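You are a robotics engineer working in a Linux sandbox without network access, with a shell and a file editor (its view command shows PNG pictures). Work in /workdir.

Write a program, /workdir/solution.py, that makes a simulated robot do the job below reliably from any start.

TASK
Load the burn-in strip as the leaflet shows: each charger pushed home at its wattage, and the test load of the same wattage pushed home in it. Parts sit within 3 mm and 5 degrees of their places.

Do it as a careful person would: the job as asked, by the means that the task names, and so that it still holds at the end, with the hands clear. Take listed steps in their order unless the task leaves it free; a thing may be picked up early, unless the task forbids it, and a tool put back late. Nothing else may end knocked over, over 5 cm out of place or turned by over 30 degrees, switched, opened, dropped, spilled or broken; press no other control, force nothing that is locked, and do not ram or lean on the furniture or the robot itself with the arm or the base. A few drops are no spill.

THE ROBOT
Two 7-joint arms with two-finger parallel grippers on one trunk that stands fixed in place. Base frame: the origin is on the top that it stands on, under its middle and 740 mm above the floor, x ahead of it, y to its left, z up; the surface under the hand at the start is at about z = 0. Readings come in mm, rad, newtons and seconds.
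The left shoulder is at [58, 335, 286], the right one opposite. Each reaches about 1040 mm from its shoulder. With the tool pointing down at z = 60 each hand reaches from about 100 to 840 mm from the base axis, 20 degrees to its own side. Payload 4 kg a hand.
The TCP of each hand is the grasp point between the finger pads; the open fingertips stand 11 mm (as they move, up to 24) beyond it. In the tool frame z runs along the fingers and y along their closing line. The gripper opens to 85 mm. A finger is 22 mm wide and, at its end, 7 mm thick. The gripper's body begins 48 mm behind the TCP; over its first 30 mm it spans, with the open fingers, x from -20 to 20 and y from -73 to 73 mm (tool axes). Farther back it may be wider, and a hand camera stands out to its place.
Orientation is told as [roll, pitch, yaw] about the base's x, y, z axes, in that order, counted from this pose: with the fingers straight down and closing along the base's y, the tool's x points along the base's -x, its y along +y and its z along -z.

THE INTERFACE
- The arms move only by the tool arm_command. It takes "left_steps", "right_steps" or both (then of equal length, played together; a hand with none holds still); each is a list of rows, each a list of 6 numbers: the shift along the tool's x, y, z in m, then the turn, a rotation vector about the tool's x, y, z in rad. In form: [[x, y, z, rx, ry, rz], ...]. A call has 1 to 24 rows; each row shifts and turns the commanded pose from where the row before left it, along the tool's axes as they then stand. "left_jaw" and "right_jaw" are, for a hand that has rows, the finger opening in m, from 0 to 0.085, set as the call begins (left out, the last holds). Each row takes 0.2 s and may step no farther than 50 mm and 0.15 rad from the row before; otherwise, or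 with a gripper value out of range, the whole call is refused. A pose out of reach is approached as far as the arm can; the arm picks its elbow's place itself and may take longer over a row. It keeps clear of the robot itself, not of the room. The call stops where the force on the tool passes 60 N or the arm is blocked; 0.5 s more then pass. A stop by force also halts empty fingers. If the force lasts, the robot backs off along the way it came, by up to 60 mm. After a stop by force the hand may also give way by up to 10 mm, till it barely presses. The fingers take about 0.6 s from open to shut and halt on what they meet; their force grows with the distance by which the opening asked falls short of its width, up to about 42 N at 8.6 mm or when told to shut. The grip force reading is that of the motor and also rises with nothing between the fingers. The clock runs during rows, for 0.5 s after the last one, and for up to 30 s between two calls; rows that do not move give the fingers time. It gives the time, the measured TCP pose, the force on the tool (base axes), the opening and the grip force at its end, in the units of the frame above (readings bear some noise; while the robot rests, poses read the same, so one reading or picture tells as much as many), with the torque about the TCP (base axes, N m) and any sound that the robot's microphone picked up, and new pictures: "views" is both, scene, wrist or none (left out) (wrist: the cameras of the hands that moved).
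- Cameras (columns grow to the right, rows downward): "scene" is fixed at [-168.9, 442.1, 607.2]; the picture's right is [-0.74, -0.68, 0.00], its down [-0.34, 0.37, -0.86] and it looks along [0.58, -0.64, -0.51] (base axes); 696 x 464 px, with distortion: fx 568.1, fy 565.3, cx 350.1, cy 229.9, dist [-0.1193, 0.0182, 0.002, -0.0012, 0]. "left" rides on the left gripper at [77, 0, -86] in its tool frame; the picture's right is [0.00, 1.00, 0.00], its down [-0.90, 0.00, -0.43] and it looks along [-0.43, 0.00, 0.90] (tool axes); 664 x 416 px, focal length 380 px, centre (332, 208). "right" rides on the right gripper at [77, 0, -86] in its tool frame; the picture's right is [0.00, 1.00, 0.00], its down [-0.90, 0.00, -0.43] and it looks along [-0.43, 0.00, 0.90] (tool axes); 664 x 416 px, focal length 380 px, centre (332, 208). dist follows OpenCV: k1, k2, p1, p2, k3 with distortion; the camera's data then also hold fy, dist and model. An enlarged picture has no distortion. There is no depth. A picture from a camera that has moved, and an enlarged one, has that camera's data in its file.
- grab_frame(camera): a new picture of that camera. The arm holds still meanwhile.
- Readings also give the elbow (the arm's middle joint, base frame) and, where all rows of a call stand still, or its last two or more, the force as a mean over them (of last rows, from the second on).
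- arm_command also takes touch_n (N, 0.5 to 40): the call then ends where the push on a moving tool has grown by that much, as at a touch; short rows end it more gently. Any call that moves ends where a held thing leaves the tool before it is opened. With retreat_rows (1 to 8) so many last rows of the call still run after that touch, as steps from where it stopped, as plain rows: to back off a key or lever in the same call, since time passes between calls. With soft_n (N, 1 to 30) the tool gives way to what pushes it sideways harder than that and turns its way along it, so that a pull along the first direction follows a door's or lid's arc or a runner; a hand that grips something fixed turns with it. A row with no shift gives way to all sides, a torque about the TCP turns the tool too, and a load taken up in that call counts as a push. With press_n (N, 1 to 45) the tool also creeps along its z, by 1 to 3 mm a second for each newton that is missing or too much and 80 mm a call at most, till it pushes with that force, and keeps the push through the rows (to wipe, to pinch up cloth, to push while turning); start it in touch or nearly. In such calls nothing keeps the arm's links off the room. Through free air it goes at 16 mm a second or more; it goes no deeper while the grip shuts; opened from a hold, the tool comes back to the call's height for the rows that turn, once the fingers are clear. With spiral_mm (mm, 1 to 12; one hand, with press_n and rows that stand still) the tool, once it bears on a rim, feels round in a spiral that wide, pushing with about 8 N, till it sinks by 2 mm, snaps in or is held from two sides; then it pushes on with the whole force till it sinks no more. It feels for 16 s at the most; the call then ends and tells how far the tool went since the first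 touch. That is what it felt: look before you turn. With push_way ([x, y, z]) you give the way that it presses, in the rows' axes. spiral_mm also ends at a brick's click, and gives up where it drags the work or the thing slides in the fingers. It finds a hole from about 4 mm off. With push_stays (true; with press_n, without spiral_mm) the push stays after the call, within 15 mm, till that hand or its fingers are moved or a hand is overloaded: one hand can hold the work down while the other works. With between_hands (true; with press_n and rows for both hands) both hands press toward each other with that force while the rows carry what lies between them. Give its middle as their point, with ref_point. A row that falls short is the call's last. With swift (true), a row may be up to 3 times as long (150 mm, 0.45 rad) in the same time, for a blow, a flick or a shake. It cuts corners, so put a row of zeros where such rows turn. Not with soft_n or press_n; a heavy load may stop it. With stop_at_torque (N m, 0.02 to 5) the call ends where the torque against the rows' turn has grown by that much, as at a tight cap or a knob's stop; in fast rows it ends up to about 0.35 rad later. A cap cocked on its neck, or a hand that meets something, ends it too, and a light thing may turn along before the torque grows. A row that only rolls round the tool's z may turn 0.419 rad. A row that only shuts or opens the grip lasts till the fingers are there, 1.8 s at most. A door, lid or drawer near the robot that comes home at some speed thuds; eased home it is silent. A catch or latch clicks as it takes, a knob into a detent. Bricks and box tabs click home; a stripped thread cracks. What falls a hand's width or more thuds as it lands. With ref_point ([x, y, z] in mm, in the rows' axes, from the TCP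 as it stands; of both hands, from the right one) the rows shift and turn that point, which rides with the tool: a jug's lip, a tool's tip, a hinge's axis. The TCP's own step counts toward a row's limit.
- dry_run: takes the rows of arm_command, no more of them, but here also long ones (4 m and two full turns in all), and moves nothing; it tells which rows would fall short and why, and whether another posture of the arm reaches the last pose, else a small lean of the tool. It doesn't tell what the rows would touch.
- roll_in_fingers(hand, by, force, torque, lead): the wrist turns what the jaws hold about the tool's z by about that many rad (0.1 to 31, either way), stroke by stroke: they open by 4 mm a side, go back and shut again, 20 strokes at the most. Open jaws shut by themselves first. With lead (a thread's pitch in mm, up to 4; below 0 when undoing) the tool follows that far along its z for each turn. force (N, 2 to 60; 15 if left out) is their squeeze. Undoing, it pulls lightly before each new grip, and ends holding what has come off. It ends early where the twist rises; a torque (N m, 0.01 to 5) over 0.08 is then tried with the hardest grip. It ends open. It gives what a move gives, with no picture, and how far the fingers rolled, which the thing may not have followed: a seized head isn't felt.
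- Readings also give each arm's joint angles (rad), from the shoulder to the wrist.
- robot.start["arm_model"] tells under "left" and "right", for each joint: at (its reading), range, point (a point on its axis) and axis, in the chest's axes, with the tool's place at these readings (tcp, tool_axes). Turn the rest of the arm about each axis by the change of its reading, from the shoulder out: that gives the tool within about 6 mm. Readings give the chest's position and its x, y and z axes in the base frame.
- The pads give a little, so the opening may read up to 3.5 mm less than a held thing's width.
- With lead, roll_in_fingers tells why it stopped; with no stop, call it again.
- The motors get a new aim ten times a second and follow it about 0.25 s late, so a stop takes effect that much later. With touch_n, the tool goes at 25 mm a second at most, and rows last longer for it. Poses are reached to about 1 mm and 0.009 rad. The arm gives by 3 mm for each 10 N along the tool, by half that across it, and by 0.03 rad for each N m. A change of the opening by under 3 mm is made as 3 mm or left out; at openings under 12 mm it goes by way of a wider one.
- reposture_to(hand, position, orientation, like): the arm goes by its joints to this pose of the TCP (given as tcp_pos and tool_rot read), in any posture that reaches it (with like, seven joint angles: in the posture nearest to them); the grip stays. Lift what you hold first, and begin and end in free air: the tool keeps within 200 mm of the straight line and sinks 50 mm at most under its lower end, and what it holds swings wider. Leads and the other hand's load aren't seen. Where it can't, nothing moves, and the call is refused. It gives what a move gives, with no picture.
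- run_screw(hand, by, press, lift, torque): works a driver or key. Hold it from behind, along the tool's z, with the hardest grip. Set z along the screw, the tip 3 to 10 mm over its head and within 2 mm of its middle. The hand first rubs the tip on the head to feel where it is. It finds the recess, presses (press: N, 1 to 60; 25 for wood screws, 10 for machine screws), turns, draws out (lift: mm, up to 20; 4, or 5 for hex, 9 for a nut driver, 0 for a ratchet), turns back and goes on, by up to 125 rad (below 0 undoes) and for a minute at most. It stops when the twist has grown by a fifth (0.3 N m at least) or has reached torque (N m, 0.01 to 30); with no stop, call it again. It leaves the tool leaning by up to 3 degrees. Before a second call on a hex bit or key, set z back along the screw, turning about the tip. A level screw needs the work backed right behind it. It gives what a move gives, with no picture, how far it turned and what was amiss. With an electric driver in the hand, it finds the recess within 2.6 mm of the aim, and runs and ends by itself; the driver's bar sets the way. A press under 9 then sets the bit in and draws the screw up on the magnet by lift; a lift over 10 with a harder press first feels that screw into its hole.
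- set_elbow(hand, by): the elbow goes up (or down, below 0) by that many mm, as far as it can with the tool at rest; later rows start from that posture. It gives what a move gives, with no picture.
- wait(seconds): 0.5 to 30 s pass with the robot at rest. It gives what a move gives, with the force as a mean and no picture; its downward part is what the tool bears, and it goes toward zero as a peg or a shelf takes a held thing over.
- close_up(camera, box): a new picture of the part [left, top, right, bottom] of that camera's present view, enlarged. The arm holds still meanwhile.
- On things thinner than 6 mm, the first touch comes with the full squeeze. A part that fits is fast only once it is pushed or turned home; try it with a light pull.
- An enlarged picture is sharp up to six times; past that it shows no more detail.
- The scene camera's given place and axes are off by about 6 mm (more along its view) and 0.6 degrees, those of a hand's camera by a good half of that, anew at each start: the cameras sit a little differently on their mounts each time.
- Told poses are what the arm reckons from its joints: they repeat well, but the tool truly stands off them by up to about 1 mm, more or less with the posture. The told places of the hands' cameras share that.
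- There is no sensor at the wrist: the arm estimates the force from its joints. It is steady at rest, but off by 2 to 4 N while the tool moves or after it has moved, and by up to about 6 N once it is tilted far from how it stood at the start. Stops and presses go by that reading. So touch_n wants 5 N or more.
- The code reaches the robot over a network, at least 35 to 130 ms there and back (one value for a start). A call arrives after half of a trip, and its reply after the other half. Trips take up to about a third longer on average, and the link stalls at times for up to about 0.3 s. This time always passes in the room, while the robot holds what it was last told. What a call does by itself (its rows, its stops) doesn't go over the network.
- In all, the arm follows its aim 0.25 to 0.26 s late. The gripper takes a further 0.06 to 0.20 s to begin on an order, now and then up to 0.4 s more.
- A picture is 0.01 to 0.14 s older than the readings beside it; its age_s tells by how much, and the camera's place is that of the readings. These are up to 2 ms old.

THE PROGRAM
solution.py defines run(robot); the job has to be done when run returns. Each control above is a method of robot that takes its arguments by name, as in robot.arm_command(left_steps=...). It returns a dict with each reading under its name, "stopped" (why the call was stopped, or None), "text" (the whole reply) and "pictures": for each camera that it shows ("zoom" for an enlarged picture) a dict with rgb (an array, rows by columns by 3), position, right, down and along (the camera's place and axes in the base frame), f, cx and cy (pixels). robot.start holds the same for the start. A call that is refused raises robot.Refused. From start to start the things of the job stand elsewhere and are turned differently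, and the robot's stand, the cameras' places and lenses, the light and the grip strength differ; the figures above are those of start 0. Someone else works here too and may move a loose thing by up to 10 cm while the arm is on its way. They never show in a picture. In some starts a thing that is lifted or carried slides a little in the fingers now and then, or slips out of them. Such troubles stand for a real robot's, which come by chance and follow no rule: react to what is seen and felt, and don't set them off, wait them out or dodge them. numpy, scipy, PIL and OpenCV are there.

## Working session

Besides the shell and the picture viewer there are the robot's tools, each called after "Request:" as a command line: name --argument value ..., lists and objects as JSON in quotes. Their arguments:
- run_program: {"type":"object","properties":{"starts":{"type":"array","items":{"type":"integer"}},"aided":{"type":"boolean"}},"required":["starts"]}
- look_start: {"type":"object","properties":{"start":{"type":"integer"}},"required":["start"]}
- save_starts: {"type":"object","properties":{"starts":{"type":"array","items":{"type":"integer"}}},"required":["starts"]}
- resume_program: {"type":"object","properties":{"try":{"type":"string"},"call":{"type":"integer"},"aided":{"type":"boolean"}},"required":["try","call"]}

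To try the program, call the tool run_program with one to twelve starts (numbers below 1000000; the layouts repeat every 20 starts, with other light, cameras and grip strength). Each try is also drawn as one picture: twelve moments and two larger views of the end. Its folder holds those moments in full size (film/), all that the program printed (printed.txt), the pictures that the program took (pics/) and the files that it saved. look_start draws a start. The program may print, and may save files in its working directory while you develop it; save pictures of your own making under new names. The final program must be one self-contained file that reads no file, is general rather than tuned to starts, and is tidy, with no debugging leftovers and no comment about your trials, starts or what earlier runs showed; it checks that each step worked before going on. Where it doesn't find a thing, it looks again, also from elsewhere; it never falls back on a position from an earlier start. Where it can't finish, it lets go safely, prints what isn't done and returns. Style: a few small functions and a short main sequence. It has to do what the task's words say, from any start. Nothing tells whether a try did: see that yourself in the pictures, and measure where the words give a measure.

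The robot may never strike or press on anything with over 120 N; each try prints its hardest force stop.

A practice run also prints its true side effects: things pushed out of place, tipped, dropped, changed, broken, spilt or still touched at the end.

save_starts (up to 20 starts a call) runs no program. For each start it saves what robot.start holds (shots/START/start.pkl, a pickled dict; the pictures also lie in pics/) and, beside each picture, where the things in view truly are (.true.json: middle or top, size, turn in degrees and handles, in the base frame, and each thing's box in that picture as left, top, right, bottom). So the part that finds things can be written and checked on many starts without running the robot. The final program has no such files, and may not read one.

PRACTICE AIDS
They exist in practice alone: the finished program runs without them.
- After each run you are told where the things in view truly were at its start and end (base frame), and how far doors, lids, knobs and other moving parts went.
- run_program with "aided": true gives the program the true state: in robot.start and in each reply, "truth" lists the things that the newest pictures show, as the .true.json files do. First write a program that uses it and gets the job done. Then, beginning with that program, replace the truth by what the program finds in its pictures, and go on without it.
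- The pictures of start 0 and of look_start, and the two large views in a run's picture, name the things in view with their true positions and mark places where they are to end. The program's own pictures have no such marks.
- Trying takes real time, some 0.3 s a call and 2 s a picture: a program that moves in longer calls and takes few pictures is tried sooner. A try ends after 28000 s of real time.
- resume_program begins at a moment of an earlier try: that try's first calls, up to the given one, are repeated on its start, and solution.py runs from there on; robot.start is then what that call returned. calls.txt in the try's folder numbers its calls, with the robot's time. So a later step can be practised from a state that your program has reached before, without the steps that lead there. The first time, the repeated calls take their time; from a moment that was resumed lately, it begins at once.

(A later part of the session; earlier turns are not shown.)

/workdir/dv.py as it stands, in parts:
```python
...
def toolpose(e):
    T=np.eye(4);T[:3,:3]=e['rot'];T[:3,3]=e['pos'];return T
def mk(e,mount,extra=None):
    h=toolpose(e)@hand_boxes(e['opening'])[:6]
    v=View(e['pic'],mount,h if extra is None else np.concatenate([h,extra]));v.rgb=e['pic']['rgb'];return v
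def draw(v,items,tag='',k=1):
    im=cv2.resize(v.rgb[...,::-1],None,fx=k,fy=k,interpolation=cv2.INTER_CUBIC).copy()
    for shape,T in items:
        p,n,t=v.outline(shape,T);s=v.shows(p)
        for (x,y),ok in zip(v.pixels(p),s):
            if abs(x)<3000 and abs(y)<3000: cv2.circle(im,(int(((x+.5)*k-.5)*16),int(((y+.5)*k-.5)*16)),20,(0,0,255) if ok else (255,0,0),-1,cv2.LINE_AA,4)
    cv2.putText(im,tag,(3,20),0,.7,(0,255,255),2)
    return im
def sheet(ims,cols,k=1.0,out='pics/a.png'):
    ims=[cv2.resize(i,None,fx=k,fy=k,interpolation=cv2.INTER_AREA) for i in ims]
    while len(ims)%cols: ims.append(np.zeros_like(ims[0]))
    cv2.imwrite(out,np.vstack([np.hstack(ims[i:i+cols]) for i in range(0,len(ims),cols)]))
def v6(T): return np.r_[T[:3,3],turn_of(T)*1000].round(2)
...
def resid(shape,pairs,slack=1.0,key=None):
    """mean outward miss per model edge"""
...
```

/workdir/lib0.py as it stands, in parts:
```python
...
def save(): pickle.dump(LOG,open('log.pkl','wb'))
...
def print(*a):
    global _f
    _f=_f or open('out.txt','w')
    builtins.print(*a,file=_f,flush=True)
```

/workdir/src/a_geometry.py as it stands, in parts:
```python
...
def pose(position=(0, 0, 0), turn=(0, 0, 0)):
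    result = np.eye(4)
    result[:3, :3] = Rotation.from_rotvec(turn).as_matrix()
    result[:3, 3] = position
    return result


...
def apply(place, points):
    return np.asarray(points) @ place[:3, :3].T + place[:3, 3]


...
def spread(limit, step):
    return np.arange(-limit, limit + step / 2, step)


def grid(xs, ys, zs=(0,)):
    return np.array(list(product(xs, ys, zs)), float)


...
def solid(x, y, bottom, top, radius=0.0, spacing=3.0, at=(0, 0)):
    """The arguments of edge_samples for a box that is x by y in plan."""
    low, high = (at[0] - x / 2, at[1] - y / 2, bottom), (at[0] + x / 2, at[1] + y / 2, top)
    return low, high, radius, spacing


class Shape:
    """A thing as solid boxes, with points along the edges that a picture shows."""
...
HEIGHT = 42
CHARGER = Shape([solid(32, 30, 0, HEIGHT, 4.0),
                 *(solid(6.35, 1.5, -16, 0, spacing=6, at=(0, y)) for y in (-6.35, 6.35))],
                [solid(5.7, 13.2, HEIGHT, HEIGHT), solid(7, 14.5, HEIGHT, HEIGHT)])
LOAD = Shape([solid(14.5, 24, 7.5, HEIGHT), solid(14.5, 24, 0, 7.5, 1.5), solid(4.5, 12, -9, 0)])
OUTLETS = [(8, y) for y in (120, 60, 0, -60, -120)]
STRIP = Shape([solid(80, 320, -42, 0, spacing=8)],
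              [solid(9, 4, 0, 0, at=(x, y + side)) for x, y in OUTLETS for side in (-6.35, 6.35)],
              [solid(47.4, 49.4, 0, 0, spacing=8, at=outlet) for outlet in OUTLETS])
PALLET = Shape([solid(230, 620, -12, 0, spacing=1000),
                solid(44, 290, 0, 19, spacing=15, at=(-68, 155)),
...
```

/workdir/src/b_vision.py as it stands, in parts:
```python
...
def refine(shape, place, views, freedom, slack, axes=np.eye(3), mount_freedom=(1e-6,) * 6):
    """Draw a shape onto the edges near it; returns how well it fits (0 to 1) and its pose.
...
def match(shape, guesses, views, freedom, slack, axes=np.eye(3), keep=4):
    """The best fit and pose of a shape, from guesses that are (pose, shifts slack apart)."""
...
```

```bash
cd /workdir && python3 - <<'EOF'
s=open('src/a_geometry.py').read()
a=s.index("STRIP = Shape");b=s.index("PALLET = ")
s=s[:a]+'''STRIP = Shape([solid(80, 320, -42, 0, spacing=np.inf)],
              [solid(77.6, 317.3, 0, 0, spacing=8),
               *(solid(8, 2.8, 0, 0, at=(x, y + side)) for x, y in OUTLETS for side in (-6.35, 6.35))],
              [solid(47.4, 49.4, 0, 0, spacing=8, at=outlet) for outlet in OUTLETS])
'''+s[b:]
s=s.replace("spacing=1000","spacing=np.inf")
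open('src/a_geometry.py','w').write(s)
EOF
cat > t2.py <<'EOF'
from dv import *
import sys
ims=[];GP={0:[],1:[]}
for st in [1,2,3,4,5,7,8,9,10,12]:
    L=pickle.load(open(f'runs/007_start{st}/log.pkl','rb'))
    tr=lambda e,n:[t for t in e['truth'] if t['name'].startswith(n) and t['centre'][2]>0][0]
    S=np.array(tr(L[0],'burn-in strip')['centre'])+[0,0,21]
    es=[e for e in L if e['tag'].endswith(('all','wide','lost'))][:3]
    vs=[mk(e,np.eye(4)) for e in es];c0=vs[0].camera.copy()
    s,T=refine(STRIP,pose(S),vs,(1,1,.3,.001,.001,.01),5,mount_freedom=(4,4,4,.01,.01,.01));m=inv(c0)@vs[0].camera
    np.save(f'/tmp/M{st}.npy',m)
    print('START',st,round(s,2),v6(T)-np.r_[S,0,0,0],v6(m))
    held=None
    for e in L:
        n,*k=e['tag'].split('_')
        if not k or k[0] not in('grip','hand'):continue
        j=n in('gold','red','silver','purple','orange');sh=[CHARGER,LOAD][j];H=toolpose(e);v=mk(e,m)
        try:t=tr(e,n+' ')
        except: continue
        if k[0]=='grip': g=pose(np.array(t['centre'])*[1,1,0]+[0,0,[31,24][j]])
        else: g=H@held
        ax=H[:3,:3];mid=apply(g,sh.middle)
        t0=time.time()
        gs=[(pose(mid,ax[:,1]*a)@pose(-mid)@g,grid(spread(8,1),[0],spread(15,1)+8)@ax.T) for a in spread(.3,.05)]
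        s,P=match(sh,gs,[v],(4,.5,4,.004,.1,.004),1,ax)
        if k[0]=='grip':held=inv(H)@P;GP[j].append((v,P))
        c=apply(P,[0,0,[13,16.5][j]]);tilt=np.degrees(np.arccos(P[2,2]))
        err=c-t['centre'];tip=apply(P,[0,0,[-16,-9][j]])-apply(g,[0,0,[-16,-9][j]])
        bad=s<.6 or abs(err).max()>1.6 or abs(tilt-t['tilt'])>1.5
        if bad or (k[0]=='hand' and abs(tip).max()>.4):print('  ',e['tag'],'%.2f'%s,'err',err.round(1),'tilt %.1f'%tilt,t['tilt'],'tipmove',(tip@ax).round(2),e['opening'],'BAD'*int(bad))
        if bad:ims.append(draw(v,[(sh,P)],f'{st} '+e['tag']))
for j in (0,1):resid([CHARGER,LOAD][j],GP[j],.4)
if ims:sheet(ims[:16],4,.7)
EOF
python3 t2.py
```

```text
START 1 0.76 [ 0.33  0.52 -0.09  1.57 -0.45  4.15] [ -0.81  -2.26   3.81   4.48  -0.33 -10.04]
   white_grip 0.94 err [-0.8  0.2 -1.6] tilt 0.4 0 tipmove [ 0.36 -0.82  1.63] 31.9 BAD
   white_hand 0.94 err [ 0.4  0.4 -1.8] tilt 0.1 0 tipmove [-0.53  0.15  3.98] 31.9 BAD
   gold_grip 0.89 err [ 0.  -0.1 -2.2] tilt 0.2 0 tipmove [-0.37 -0.03  1.64] 24.0 BAD
   gold_hand 0.88 err [ 1.9 -0.3 -5.5] tilt 1.7 0 tipmove [-1.48  0.58  3.26] 24.0 BAD
   black_hand 0.97 err [-0.7 -0.2 -2.1] tilt 0.3 0 tipmove [-1.47 -0.17  2.33] 31.9 BAD
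   red_grip 0.87 err [ 0.6  0.2 -2.9] tilt 0.6 0 tipmove [-0.96  0.08  2.31] 24.0 BAD
   red_hand 0.90 err [ 1.   0.9 -3. ] tilt 0.5 0 tipmove [ 0.18 -0.19  0.01] 24.0 BAD
   pink_grip 0.95 err [-0.2  0.8 -1.6] tilt 0.6 0 tipmove [ 1.1  -0.27  1.63] 31.9 BAD
   green_grip 0.95 err [-0.2 -0.  -1.6] tilt 0.6 0 tipmove [ 0.29 -0.27  1.63] 31.9 BAD
   green_hand 0.96 err [-0.3 -0.1 -2.4] tilt 0.2 0 tipmove [-0.59 -0.13  0.59] 31.9 BAD
   orange_grip 0.90 err [-0.8 -0.3 -0.7] tilt 1.7 0 tipmove [-0.03 -0.17  0.16] 24.0 BAD
   orange_hand 0.90 err [ 0.7  0.1 -3.8] tilt 0.6 0 tipmove [-1.39  0.56  3.04] 24.0 BAD
START 2 0.8 [-0.05  0.71 -0.01  0.15 -0.26  6.11] [ 1.22  0.88 -1.58 -3.91 -0.16 -5.69]
   black_grip 0.92 err [-0.5 -0.  -2.2] tilt 1.2 0 tipmove [ 0.59 -0.4   2.23] 32.0 BAD
   black_hand 0.95 err [-0.8  0.7 -1.8] tilt 0.1 0 tipmove [ 0.12 -0.24 -0.43] 32.0 BAD
   red_grip 0.89 err [-0.3  0.  -2.9] tilt 0.4 1 tipmove [ 0.16 -0.05  2.43] 24.1 BAD
   red_hand 0.88 err [ 0.5 -0.7 -5.2] tilt 3.2 1 tipmove [-0.   -0.76  3.05] 24.1 BAD
   blue_grip 0.80 err [-0.6 -1.2 -4.9] tilt 5.2 0 tipmove [ 1.41 -0.59  4.8 ] 32.0 BAD
   blue_hand 0.95 err [-0.3  0.9 -2.2] tilt 0.3 0 tipmove [-0.83 -0.3  -3.03] 32.0 BAD
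   silver_grip 0.89 err [ 0.5 -0.5 -3.6] tilt 1.0 0 tipmove [-0.21 -0.57  3.09] 24.1 BAD
   silver_hand 0.91 err [ 1.4 -0.3 -4.6] tilt 1.4 0 tipmove [-0.1  -0.23  1.39] 24.1 BAD
   green_hand 0.95 err [-0.2  0.1 -1.6] tilt 0.2 0 tipmove [-0.74  0.07  0.55] 32.0 BAD
   orange_grip 0.92 err [-0.7  0.2 -2.1] tilt 0.2 0 tipmove [0.34 0.08 1.65] 24.1 BAD
   orange_hand 0.91 err [-1.1  0.  -1. ] tilt 0.7 0 tipmove [ 0.2  -0.06 -0.88] 24.1 
START 3 0.75 [ 0.36  0.58  0.02  1.26 -0.53  4.31] [ 0.79  0.1   5.43 -3.16  1.2  -2.1 ]
   white_hand 0.92 err [ 0.2  0.5 -1.9] tilt 0.4 0 tipmove [-0.89 -0.44  0.57] 31.8 BAD
   gold_grip 0.83 err [ 0.8 -0.1 -2.8] tilt 0.5 0 tipmove [-1.38 -0.09  2.16] 24.1 BAD
   gold_hand 0.88 err [-1.1 -0.3 -0.2] tilt 1.2 0 tipmove [ 1.2   0.04 -1.74] 24.1 
   black_hand 0.94 err [ 0.6 -0.1 -2.8] tilt 0.5 0 tipmove [-0.44  0.06  0.58] 31.8 BAD
   red_grip 0.88 err [ 1.   0.6 -3.1] tilt 0.2 0 tipmove [-1.34  0.64  2.45] 24.1 BAD
   red_hand 0.88 err [ 0.5 -0.3 -2.9] tilt 0.3 0 tipmove [0.1  0.04 0.22] 24.1 BAD
   blue_grip 0.93 err [ 0.2  0.  -1.6] tilt 0.8 1 tipmove [ 0.33 -0.09  1.64] 31.8 BAD
   blue_hand 0.94 err [ 0.1 -0.2 -2.4] tilt 0.4 0 tipmove [-1.46 -0.38  9.38] 31.8 BAD
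   silver_grip 0.87 err [ 0.8  0.5 -3.1] tilt 0.3 0 tipmove [-0.88  0.39  2.59] 24.1 BAD
   silver_hand 0.92 err [ 1.   0.8 -2.8] tilt 0.6 0 tipmove [-0.53 -0.25  0.26] 24.1 BAD
   pink_grip 0.92 err [ 0.3  0.3 -1.7] tilt 0.7 0 tipmove [0.7  0.28 1.65] 31.8 BAD
   pink_hand 0.91 err [ 0.1 -0.9 -2.3] tilt 0.6 0 tipmove [-0.85 -0.27  4.82] 31.8 BAD
   purple_grip 0.86 err [ 0.8  0.5 -3.3] tilt 0.2 0 tipmove [-1.21  0.55  2.67] 24.1 BAD
   purple_hand 0.88 err [-0.8 -0.1 -1.7] tilt 0.9 0 tipmove [ 1.62 -0.01 -1.23] 24.1 BAD
   green_grip 0.93 err [ 0.1  0.4 -1.9] tilt 0.7 0 tipmove [0.71 0.04 1.91] 31.8 BAD
   green_hand 0.94 err [-0.1 -0.2 -2.3] tilt 0.3 0 tipmove [-0.69 -0.02  0.4 ] 31.8 BAD
   orange_grip 0.87 err [ 0.9 -0.  -3.2] tilt 0.2 0 tipmove [-1.32  0.05  2.55] 24.1 BAD
   orange_hand 0.92 err [ 0.9 -0.  -3.1] tilt 0.6 0 tipmove [ 0.03 -0.01  0.3 ] 24.1 BAD
START 4 0.75 [-0.29  0.5   0.02  1.69 -0.37  0.86] [ 0.15  1.93  7.49 -4.12 -0.04  3.49]
   gold_hand 0.88 err [ 1.6 -0.  -2.1] tilt 0.7 0 tipmove [-1.34 -0.18  2.55] 24.0 BAD
   black_hand 0.95 err [-0.2 -0.6 -1.1] tilt 0.8 0 tipmove [ 0.65  0.06 -0.53] 32.0 
   red_grip 0.91 err [ 1.5 -0.  -2.6] tilt 0.5 0 tipmove [-1.67  0.1   1.79] 24.0 BAD
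   red_hand 0.90 err [ 1.9 -0.7 -4.2] tilt 2.5 1 tipmove [-0.66  0.66  5.41] 24.0 BAD
   blue_grip 0.93 err [-0.9 -0.1 -0.8] tilt 2.1 0 tipmove [ 0.98 -0.97  0.74] 32.0 BAD
   blue_hand 0.95 err [-0.9 -0.6 -0.6] tilt 1.1 1 tipmove [-0.8   0.19 -0.07] 32.0 
   silver_grip 0.86 err [ 1.3  0.1 -2.2] tilt 0.8 0 tipmove [-0.99  0.09  1.68] 24.0 BAD
   silver_hand 0.85 err [ 0.7  0.5 -1.5] tilt 0.6 0 tipmove [ 0.04  0.   -0.83] 24.0 
   pink_hand 0.94 err [-0.4 -0.5 -1. ] tilt 0.2 0 tipmove [-0.59 -0.03 -0.14] 32.0 
   purple_grip 0.86 err [ 3.5 -0.2 -6.8] tilt 4.2 0 tipmove [-2.57 -0.23  5.86] 24.0 BAD
   purple_hand 0.88 err [-0.4 -0.7 -0.9] tilt 1.0 0 tipmove [ 3.01 -0.04 -4.81] 24.0 
   green_hand 0.95 err [-0.2 -0.7 -0.6] tilt 0.4 0 tipmove [-0.39 -0.12  2.79] 32.0 
   orange_grip 0.88 err [ 1.8  0.  -3.1] tilt 1.5 0 tipmove [-1.37  0.11  2.44] 24.0 BAD
START 5 0.76 [ 1.29  0.08  0.08  2.65 -0.37 -0.62] [-2.09  1.92  1.12  6.33  8.1   7.64]
   white_hand 0.94 err [ 0.9 -1.5 -0.4] tilt 1.0 0 tipmove [-0.56  0.4   0.57] 32.0 
   gold_grip 0.89 err [ 1.  -0.1  1.9] tilt 1.6 0 tipmove [-1.14 -0.1  -2.75] 24.0 BAD
   gold_hand 0.90 err [ 3.8 -0.7 -3.9] tilt 1.8 0 tipmove [-2.15 -0.75  5.44] 24.0 BAD
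   black_grip 0.86 err [-0.1 -1.  -0.5] tilt 2.9 1 tipmove [0.44 0.13 0.5 ] 32.0 BAD
   blue_hand 0.96 err [ 0.3 -1.5 -0.4] tilt 2.2 1 tipmove [-0.02  0.26  1.78] 32.0 
   silver_hand 0.91 err [ 4.  -1.2 -2.8] tilt 1.8 0 tipmove [-1.01 -0.5   3.43] 24.0 BAD
   pink_hand 0.88 err [ 0.3 -1.8 -1.1] tilt 1.5 1 tipmove [-0.77 -0.21  0.87] 32.0 BAD
   purple_grip 0.96 err [12.5  0.9 -9.4] tilt 17.7 1 tipmove [-21.35   0.61  -0.63] 24.0 BAD
   purple_hand 0.96 err [ 16.1   0.3 -14.1] tilt 19.8 0 tipmove [-5.55  0.05  3.14] 24.0 BAD
   green_hand 0.96 err [-0.3 -1.8 -0. ] tilt 0.8 0 tipmove [-0.69  0.03 -0.26] 32.0 BAD
   orange_hand 0.91 err [ 3.3 -1.6 -4.4] tilt 1.8 0 tipmove [-3.39 -0.56  5.62] 24.0 BAD
START 7 0.78 [ 0.19  0.26 -0.04  1.57 -0.52  4.44] [ 0.88 -3.1  -2.56 -3.18  0.98 -2.76]
   gold_grip 0.86 err [ 1.3 -0.2 -3. ] tilt 0.9 0 tipmove [-1.26 -0.18  2.32] 23.9 BAD
   gold_hand 0.90 err [ 2.  -0.7 -4.5] tilt 1.8 0 tipmove [-1.26 -0.14  2.23] 23.9 BAD
   black_grip 0.92 err [-0.6 -0.7 -1.9] tilt 0.5 0 tipmove [-0.49 -0.45  1.93] 31.9 BAD
   black_hand 0.95 err [-0.9 -0.7 -2. ] tilt 0.6 0 tipmove [ 0.55 -0.58 -0.11] 31.9 BAD
   red_grip 0.91 err [ 2.7 -0.8 -5.4] tilt 1.9 0 tipmove [-2.48 -0.75  4.57] 23.9 BAD
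   red_hand 0.91 err [ 2.2 -0.9 -4.7] tilt 2.0 0 tipmove [-0.08  0.02  3.51] 23.9 BAD
   blue_hand 0.94 err [-1.  -0.4 -1.7] tilt 0.6 0 tipmove [-0.79  0.03  0.8 ] 31.9 BAD
   silver_hand 0.90 err [ 1.2 -0.8 -3. ] tilt 0.5 0 tipmove [-1.05 -0.41  1.84] 23.9 BAD
   pink_hand 0.93 err [-0.1 -0.4 -0.8] tilt 0.2 0 tipmove [-0.62  0.31  0.01] 31.9 
   purple_grip 0.86 err [ 1.2 -0.1 -2.8] tilt 0.4 0 tipmove [-1.38 -0.08  2.09] 23.9 BAD
   purple_hand 0.88 err [ 2.3 -0.5 -5.4] tilt 2.3 0 tipmove [-1.76 -0.38  5.38] 23.9 BAD
   green_hand 0.94 err [-0.2 -0.6 -1.6] tilt 5.8 6 tipmove [-4.17 -0.08  3.34] 31.9 
   orange_grip 0.92 err [ 1.6 -0.3 -3.3] tilt 0.3 0 tipmove [-1.97 -0.22  2.47] 23.9 BAD
   orange_hand 0.93 err [ 1.1 -0.3 -3.9] tilt 0.8 0 tipmove [-0.08  0.26  0.69] 23.9 BAD
START 8 0.75 [-0.79 -0.34  0.    1.63 -0.5  -1.  ] [-4.23 -2.06  0.13  2.79 -0.96  2.37]
   gold_grip 0.78 err [ 3.  -1.  -4.7] tilt 3.5 0 tipmove [-1.47 -0.96  4.2 ] 24.1 BAD
   gold_hand 0.85 err [ 1.7 -1.  -2.4] tilt 1.1 0 tipmove [0.12 0.37 2.2 ] 24.1 BAD
   black_hand 0.96 err [-1.1 -1.2 -1.1] tilt 0.4 0 tipmove [-0.13  0.18  2.33] 31.9 
   red_grip 0.87 err [ 2.  -0.7 -4.6] tilt 1.8 0 tipmove [-1.96 -0.56  3.81] 24.1 BAD
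   red_hand 0.91 err [ 0.7 -1.5 -3.3] tilt 1.2 0 tipmove [ 0.57 -0.    0.74] 24.1 BAD
   blue_hand 0.94 err [-0.4 -0.6 -1.2] tilt 0.4 0 tipmove [-0.78  0.33 -0.24] 31.9 
   silver_grip 0.88 err [ 1.9 -0.8 -2.9] tilt 1.6 0 tipmove [-1.13 -0.77  2.43] 24.1 BAD
   silver_hand 0.84 err [ 2.1 -1.1 -2.1] tilt 1.2 0 tipmove [-0.07 -0.01 -0.08] 24.1 BAD
   pink_hand 0.94 err [-0.6 -0.1 -0.6] tilt 0.8 0 tipmove [-0.02  0.15  0.8 ] 31.9 
   purple_grip 0.92 err [ 1.1 -0.7 -2.8] tilt 0.9 0 tipmove [-1.11 -0.55  2.16] 24.1 BAD
   purple_hand 0.89 err [ 1.7 -0.4 -3.7] tilt 2.1 0 tipmove [-0.35  0.11  1.53] 24.1 BAD
   green_hand 0.95 err [-0.5 -1.  -1.2] tilt 0.5 0 tipmove [-0.94 -0.39 -0.36] 31.9 
   orange_grip 0.82 err [ 1.8 -1.  -2.9] tilt 1.2 0 tipmove [-1.46 -1.05  2.25] 24.1 BAD
   orange_hand 0.89 err [ 0.7 -1.1 -2.3] tilt 0.7 0 tipmove [ 0.19 -0.39 -0.22] 24.1 BAD
START 9 0.75 [-0.1   0.37 -0.04  1.39 -0.3   1.42] [-1.63 -1.61  7.22  0.12  5.01 -0.48]
   gold_grip 0.89 err [ 1.4 -0.3 -2.9] tilt 0.6 0 tipmove [-1.5  -0.17  2.18] 24.1 BAD
   gold_hand 0.91 err [ 2.2 -0.2 -3.8] tilt 1.9 0 tipmove [-0.71  0.28  1.68] 24.1 BAD
   black_hand 0.95 err [-0.7 -0.6 -1.7] tilt 0.7 0 tipmove [ 0.26 -0.5  -0.15] 31.9 BAD
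   red_hand 0.90 err [ 2.9 -0.7 -5.1] tilt 2.0 0 tipmove [-2.2  -0.52  4.46] 24.1 BAD
   blue_hand 0.95 err [ 0.2 -0.6 -0.8] tilt 0.4 0 tipmove [-0.52  0.05  0.47] 31.9 
   silver_grip 0.85 err [ 1.6 -0.3 -2.3] tilt 0.3 1 tipmove [-1.74 -0.19  1.72] 24.1 BAD
   silver_hand 0.87 err [ 1.2 -0.9 -2.3] tilt 0.4 0 tipmove [ 0.24  0.18 -0.  ] 24.1 BAD
   pink_hand 0.93 err [ 0.1 -0.6 -1.8] tilt 0.5 0 tipmove [-0.85  0.19  0.27] 31.9 BAD
   purple_grip 0.82 err [ 0.4 -0.1 -0.4] tilt 1.8 0 tipmove [-1.12 -0.2  -0.29] 24.1 BAD
   purple_hand 0.84 err [-2.7 -0.  -0.5] tilt 5.1 0 tipmove [5.09 0.09 1.31] 24.1 BAD
   green_hand 0.95 err [ 0.1 -0.2 -1.2] tilt 0.3 0 tipmove [-0.73 -0.03  0.75] 31.9 
   orange_grip 0.89 err [ 0.8 -0.2 -2. ] tilt 0.8 1 tipmove [-0.7  -0.16  1.41] 24.1 BAD
   orange_hand 0.90 err [ 1.  -0.8 -1.7] tilt 0.8 1 tipmove [-0.31  0.09  0.23] 24.1 BAD
START 10 0.78 [-0.19  0.91  0.01  1.04 -0.36  5.14] [ 1.87  2.66  3.53  0.17 -0.14 -2.99]
   white_hand 0.93 err [-0.4  0.1 -2. ] tilt 0.3 0 tipmove [-0.66 -0.02  0.21] 32.0 BAD
   gold_grip 0.91 err [ 0.8 -0.3 -3. ] tilt 0.2 0 tipmove [-1.16 -0.18  2.34] 24.0 BAD
   gold_hand 0.92 err [ 0.7  1.1 -3. ] tilt 0.6 0 tipmove [-0.23  0.17  0.71] 24.0 BAD
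   black_grip 0.96 err [-0.1 -1.  -1.8] tilt 0.3 0 tipmove [-0.84 -0.06  1.8 ] 32.0 BAD
   black_hand 0.94 err [-0.7  0.5 -1.4] tilt 0.6 0 tipmove [ 0.6  -0.2  -0.49] 32.0 
   red_grip 0.90 err [ 1.7 -0.  -3.7] tilt 0.2 0 tipmove [-2.08  0.08  2.99] 24.0 BAD
   red_hand 0.92 err [ 0.6  0.6 -2.2] tilt 0.5 0 tipmove [ 0.62  0.13 -0.65] 24.0 BAD
   blue_hand 0.95 err [ 0.3 -0.2 -1.9] tilt 0.3 0 tipmove [-0.72 -0.34 -0.12] 32.0 BAD
   silver_grip 0.89 err [ 2.   0.1 -4.2] tilt 1.5 0 tipmove [-1.5   0.11  3.59] 24.0 BAD
   silver_hand 0.89 err [ 1.5  0.4 -3.6] tilt 1.6 0 tipmove [0.03 0.45 0.02] 24.0 BAD
   pink_hand 0.92 err [-0.4 -0.1 -1.7] tilt 0.1 0 tipmove [-0.16 -0.2   0.13] 32.0 BAD
   purple_grip 0.91 err [ 1.5  0.4 -3.6] tilt 0.6 1 tipmove [-1.75  0.47  2.85] 24.0 BAD
   purple_hand 0.91 err [ 1.1  0.3 -4.6] tilt 2.0 1 tipmove [-0.34  0.14  1.47] 24.0 BAD
   green_hand 0.94 err [-0.3 -0.  -2.5] tilt 0.2 0 tipmove [-0.82 -0.09  0.64] 32.0 BAD
   orange_grip 0.91 err [ 1.1  0.3 -3.1] tilt 0.2 0 tipmove [-1.5   0.38  2.4 ] 24.0 BAD
   orange_hand 0.92 err [ 1.4  1.  -3.7] tilt 0.6 0 tipmove [-0.41  0.53  0.83] 24.0 BAD
START 12 0.77 [ 0.87 -0.07 -0.04  1.38 -0.56  1.92] [-0.58  0.74 -6.76  0.8   0.18  1.29]
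   white_hand 0.92 err [ 0.1 -0.4 -1.8] tilt 0.2 0 tipmove [-0.62  0.15  0.44] 32.0 BAD
   gold_grip 0.85 err [ 2.  -0.4 -3.3] tilt 0.4 0 tipmove [-1.88 -0.43  2.83] 24.0 BAD
   gold_hand 0.89 err [ 1.6  0.3 -1.7] tilt 0.6 0 tipmove [ 0.38  0.14 -0.67] 24.0 BAD
   black_hand 0.95 err [ 1.1 -1.  -1.7] tilt 0.7 0 tipmove [-1.1   0.28  1.05] 32.0 BAD
   red_grip 0.89 err [ 0.3 -0.3 -2.9] tilt 0.2 1 tipmove [-0.84 -0.3   2.33] 24.0 BAD
   red_hand 0.87 err [-0.2 -0.3 -0.1] tilt 1.1 1 tipmove [ 1.34 -0.12 -1.99] 24.0 
   blue_hand 0.95 err [ 0.8 -1.  -2.3] tilt 0.2 0 tipmove [-0.85 -0.29  0.69] 32.0 BAD
   silver_grip 0.83 err [ 4.1 -0.1 -6.9] tilt 3.7 0 tipmove [-2.4  -0.1   6.37] 24.0 BAD
   silver_hand 0.85 err [ 2.2 -1.1 -3.4] tilt 0.6 0 tipmove [ 0.39  0.19 -2.91] 24.0 BAD
   pink_hand 0.92 err [ 0.3 -1.2 -1.4] tilt 0.3 0 tipmove [-0.6  -0.14  0.15] 32.0 
   purple_grip 0.90 err [ 0.7 -0.1 -2.6] tilt 0.1 0 tipmove [-1.07 -0.06  1.99] 24.0 BAD
   purple_hand 0.90 err [ 1.8 -0.9 -5.7] tilt 1.6 0 tipmove [-1.16 -0.7   3.25] 24.0 BAD
   green_hand 0.94 err [ 0.1 -0.7 -1.7] tilt 0.2 0 tipmove [-0.97  0.51  0.44] 32.0 BAD
   orange_grip 0.89 err [ 0.9 -0.5 -2.7] tilt 0.2 0 tipmove [-1.   -0.36  2.09] 24.0 BAD
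   orange_hand 0.91 err [ 2.3 -0.6 -4.7] tilt 1.7 0 tipmove [-1.11  0.5   2.72] 24.0 BAD
   ['*', -11.0, 38.0] 400 0.00 +- 0.08
   ['*', -6.6, 42.0] 100 -0.24 +- 0.10
   ['*', -7.25, 42.0] 100 0.17 +- 0.18
   ['*', 11.0, 4.0] 384 -0.01 +- 0.05
   ['*', 6.6, 42.0] 100 -0.01 +- 0.12
   ['*', 7.1, -16.0] 32 0.04 +- 0.44
   ['*', 7.25, 42.0] 99 -0.01 +- 0.07
   [-12.0, '*', 38.0] 105 0.10 +- 0.09
   [-12.0, 11.0, '*'] 509 -0.02 +- 0.07
   [-2.85, '*', 42.0] 198 -0.01 +- 0.07
   [-3.18, 7.1, '*'] 13 0.02 +- 0.27
   [-3.5, '*', 42.0] 250 0.02 +- 0.09
   [12.0, '*', 38.0] 264 -0.07 +- 0.10
   [12.0, 11.0, '*'] 549 0.03 +- 0.07
   [2.85, '*', 42.0] 200 0.03 +- 0.04
   [3.18, 7.1, '*'] 11 -0.09 +- 0.28
   [3.5, '*', 42.0] 250 -0.03 +- 0.09
   ['*', -10.5, 6.0] 2 -0.61 +- 0.16
   ['*', -12.0, 42.0] 74 0.07 +- 0.16
   ['*', 12.0, 42.0] 145 -0.11 +- 0.25
   [-2.25, '*', -9.0] 83 -0.05 +- 0.20
   [-2.25, -6.0, '*'] 1 -0.22 +- 0.00
   [-2.25, 6.0, '*'] 2 0.21 +- 0.06
   [-5.75, '*', 1.5] 315 -0.10 +- 0.16
   [-5.75, -10.5, '*'] 89 -0.02 +- 0.19
   [-5.75, 10.5, '*'] 89 -0.09 +- 0.16
   [-7.25, '*', 42.0] 346 -0.02 +- 0.15
   [-7.25, '*', 7.5] 352 0.09 +- 0.12
   [-7.25, -12.0, '*'] 233 -0.02 +- 0.25
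   [-7.25, 12.0, '*'] 402 0.00 +- 0.18
   [7.25, '*', 42.0] 360 0.02 +- 0.14
```

```bash
cd /workdir && cat > t3.py <<'EOF'
from dv import *
ims=[]
for st,tag in [(1,'gold_hand'),(4,'purple_grip'),(12,'silver_grip'),(2,'red_hand'),(5,'purple_hand'),(2,'blue_grip')]:
    e=[e for e in pickle.load(open(f'runs/007_start{st}/log.pkl','rb')) if e['tag']==tag][0]
    im=e['pic']['rgb'][40:400,180:480,::-1];im=(255*(im/255.)**.7).astype(np.uint8)
    ims.append(cv2.resize(im,None,fx=2,fy=2,interpolation=cv2.INTER_CUBIC));print(e['pic']['f'])
sheet(ims,3,.85)
EOF
python3 t3.py
```

```text
683.2
759.2
759.2
683.3
683.3
759.2
```

View /workdir/pics/a.png

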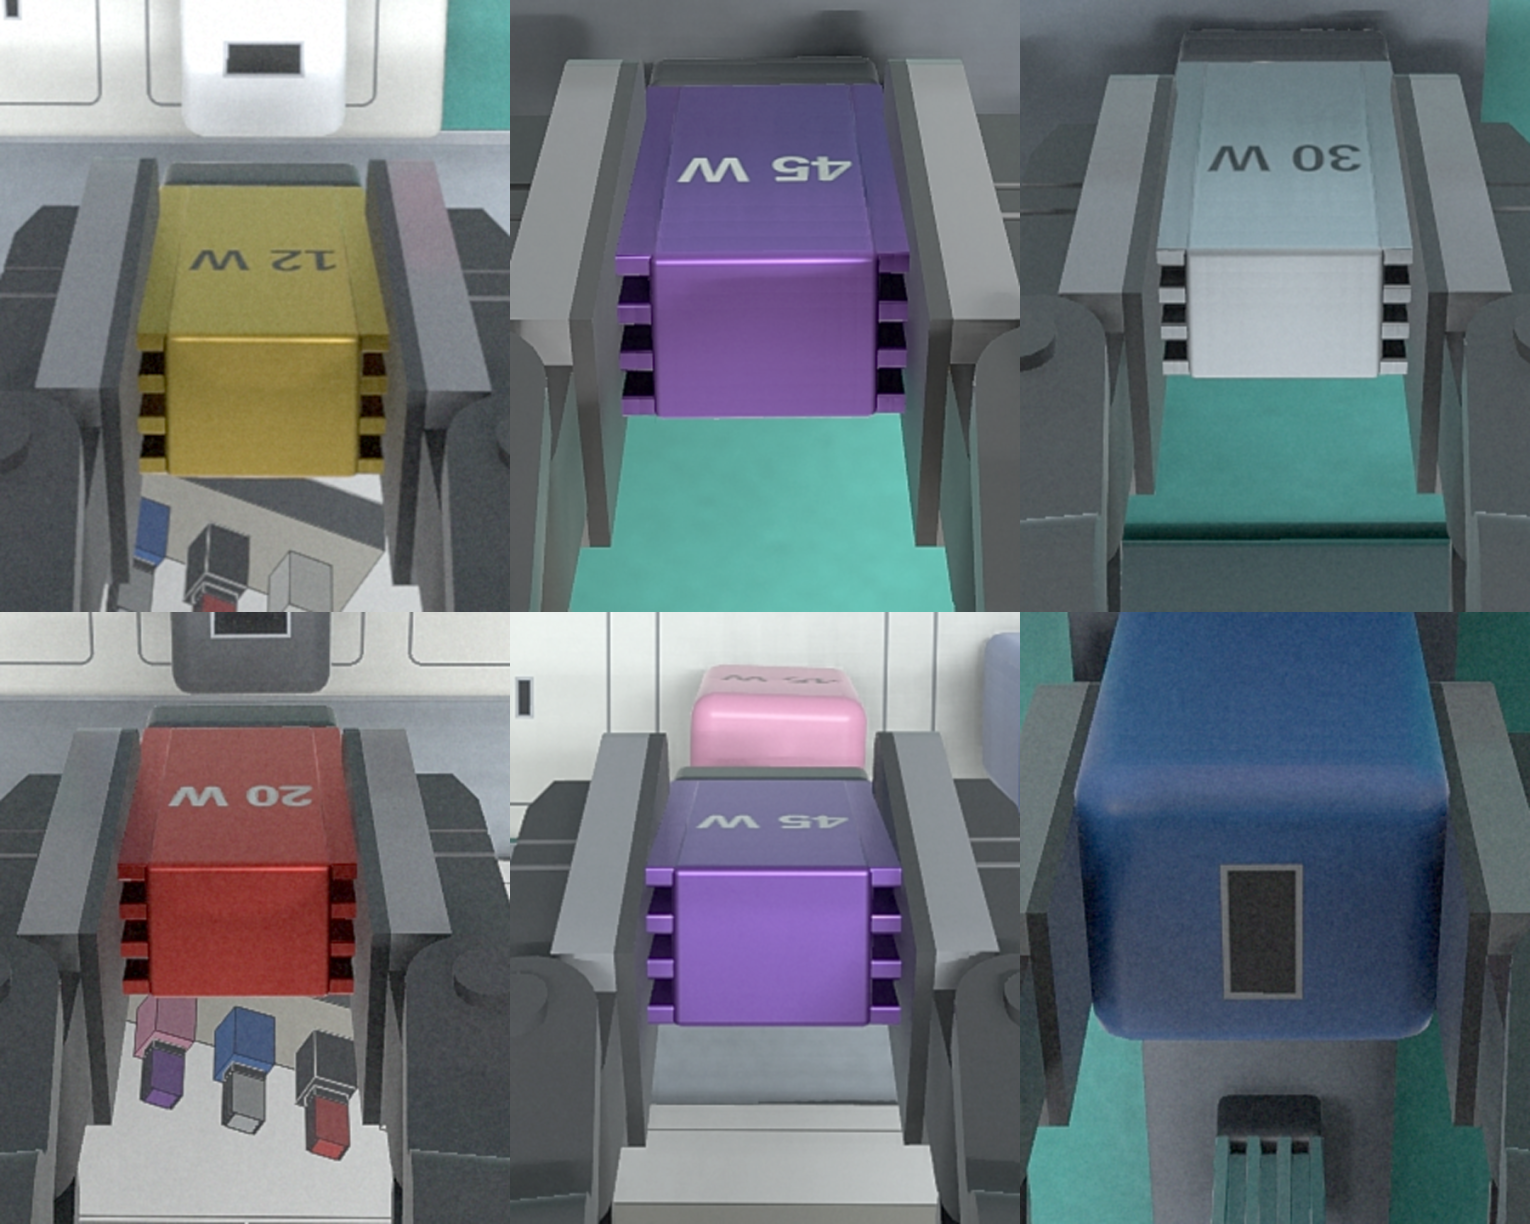

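```bash
cd /workdir && python3 - <<'EOF'
s=open('src/a_geometry.py').read()
s=s.replace("""LOAD = Shape([solid(14.5, 24, 7.5, HEIGHT), solid(14.5, 24, 0, 7.5, 1.5), solid(4.5, 12, -9, 0)])""",
"""LOAD = Shape([solid(14.5, 24, 7.5, HEIGHT), solid(14.5, 24, 0, 7.5, 1.5), solid(4.5, 12, -9, 0)],
             [solid(2.7, 3.2, HEIGHT, HEIGHT, at=at) for at in product((-4.3, 0, 4.3), (-10.4, 10.4))])""")
open('src/a_geometry.py','w').write(s)
EOF
cat > t2.py <<'EOF'
from dv import *
import sys
ims=[];GP={0:[],1:[]};E={0:[],1:[]};FIX={0:[],1:[]}
SQ=float(sys.argv[1])
for st in [1,2,3,4,7,8,9,10,12]:
    L=pickle.load(open(f'runs/007_start{st}/log.pkl','rb'));m=np.load(f'/tmp/M{st}.npy')
    tr=lambda e,n:[t for t in e['truth'] if t['name'].startswith(n) and t['centre'][2]>0][0]
    for e in L:
        n,*k=e['tag'].split('_')
        if not k or k[0] not in('grip','hand'):continue
        j=n in('gold','red','silver','purple','orange');sh=[CHARGER,LOAD][j];H=toolpose(e);e['opening']-=SQ;v=mk(e,m)
        try:t=tr(e,n+' ')
        except: continue
        if k[0]=='grip': g=pose(np.array(t['centre'])*[1,1,0]+[0,0,[31,24][j]])
        else: g=H@held
        ax=H[:3,:3];mid=apply(g,sh.middle)
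        gs=[(pose(mid,ax[:,1]*a)@pose(-mid)@g,grid(spread(8,1),[0],spread(15,1)+8)@ax.T) for a in spread(.3,.05)]
        s,P=match(sh,gs,[v],(4,.5,4,.004,.1,.004),1,ax)
        if k[0]=='grip':
            held=inv(H)@P;GP[j].append((v,P))
            if t['tilt']==0:FIX[j].append((v,refine(sh,g,[v],(2,2,.01,.0001,.0001,.02),2)[1]))
        c=apply(P,[0,0,[13,16.5][j]])-t['centre']-[0,0,-.5*j]
        if t['tilt']<2:E[j].append([*(c@ax),np.arcsin(P[:3,2]@ax[:,0])*57.3,s,st])
for j in (0,1):
    e=np.array(E[j]);print(len(e),'median',np.median(e,0)[:5],'std',e.std(0)[:5]);d=e.copy()
    for st in set(e[:,5]):d[e[:,5]==st]-=np.median(e[e[:,5]==st],0)
    print('within',d.std(0)[:4],np.abs(d).max(0)[:4])
    if len(sys.argv)>2:resid([CHARGER,LOAD][j],FIX[j],.4)
EOF
python3 t2.py 0; python3 t2.py 2 r
```

```text
85 median [-0.091 -0.376  1.406 -0.691  0.941] std [0.52  0.503 0.681 0.745 0.02 ]
within [0.443 0.31  0.508 0.732] [1.96  0.701 3.207 4.484]
81 median [-1.866 -0.285  3.111  7.506  0.867] std [0.867 0.564 1.168 3.599 0.027]
within [0.74  0.334 0.988 3.351] [2.08  1.082 2.978 7.122]
85 median [-0.028 -0.366  1.271 -0.575  0.94 ] std [0.553 0.507 0.592 0.609 0.015]
within [0.418 0.316 0.42  0.587] [1.287 0.719 1.356 2.565]
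   ['*', -11.0, 38.0] 324 0.36 +- 0.21
   ['*', -6.6, 42.0] 82 -0.03 +- 0.18
   ['*', -7.25, 42.0] 82 -0.01 +- 0.13
   ['*', 11.0, 4.0] 312 0.01 +- 0.05
   ['*', 6.6, 42.0] 82 0.01 +- 0.11
   ['*', 7.1, -16.0] 32 -0.26 +- 0.41
   ['*', 7.25, 42.0] 82 -0.01 +- 0.14
   [-12.0, '*', 38.0] 20 0.12 +- 0.15
   [-12.0, 11.0, '*'] 451 0.13 +- 0.07
   [-2.85, '*', 42.0] 164 0.03 +- 0.04
   [-3.18, 7.1, '*'] 13 0.06 +- 0.35
   [-3.5, '*', 42.0] 205 0.07 +- 0.09
   [12.0, '*', 38.0] 43 -0.12 +- 0.11
   [12.0, 11.0, '*'] 451 -0.12 +- 0.08
   [2.85, '*', 42.0] 164 -0.01 +- 0.04
   [3.18, 7.1, '*'] 13 -0.04 +- 0.40
   [3.5, '*', 42.0] 205 -0.09 +- 0.08
81 median [-1.07  -0.229  2.053  7.776  0.913] std [0.676 0.56  0.846 3.43  0.03 ]
within [0.577 0.36  0.709 3.224] [1.496 1.175 1.999 6.924]
   ['*', -8.8, 42.0] 107 0.18 +- 0.16
   ['*', 12.0, 42.0] 17 -0.11 +- 0.28
   ['*', 8.8, 42.0] 107 -0.21 +- 0.19
   [-1.35, '*', 42.0] 61 -0.04 +- 0.17
   [-2.25, '*', -9.0] 72 -0.06 +- 0.25
   [-2.25, -6.0, '*'] 1 -0.02 +- 0.00
   [-2.25, 6.0, '*'] 2 -0.33 +- 0.09
   [-2.95, '*', 42.0] 61 -0.12 +- 0.23
   [-5.65, '*', 42.0] 61 -0.02 +- 0.18
   [-5.75, '*', 1.5] 250 0.06 +- 0.23
   [-5.75, -10.5, '*'] 51 0.02 +- 0.08
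   [-5.75, 10.5, '*'] 63 0.01 +- 0.16
   [-7.25, '*', 42.0] 272 0.04 +- 0.14
   [-7.25, '*', 7.5] 284 0.31 +- 0.31
   [-7.25, -12.0, '*'] 17 0.21 +- 0.16
   [-7.25, 12.0, '*'] 72 0.03 +- 0.29
   [1.35, '*', 42.0] 62 -0.20 +- 0.38
   [2.95, '*', 42.0] 62 -0.11 +- 0.18
   [5.65, '*', 42.0] 63 -0.30 +- 0.33
   [7.25, '*', 42.0] 268 -0.14 +- 0.21
```

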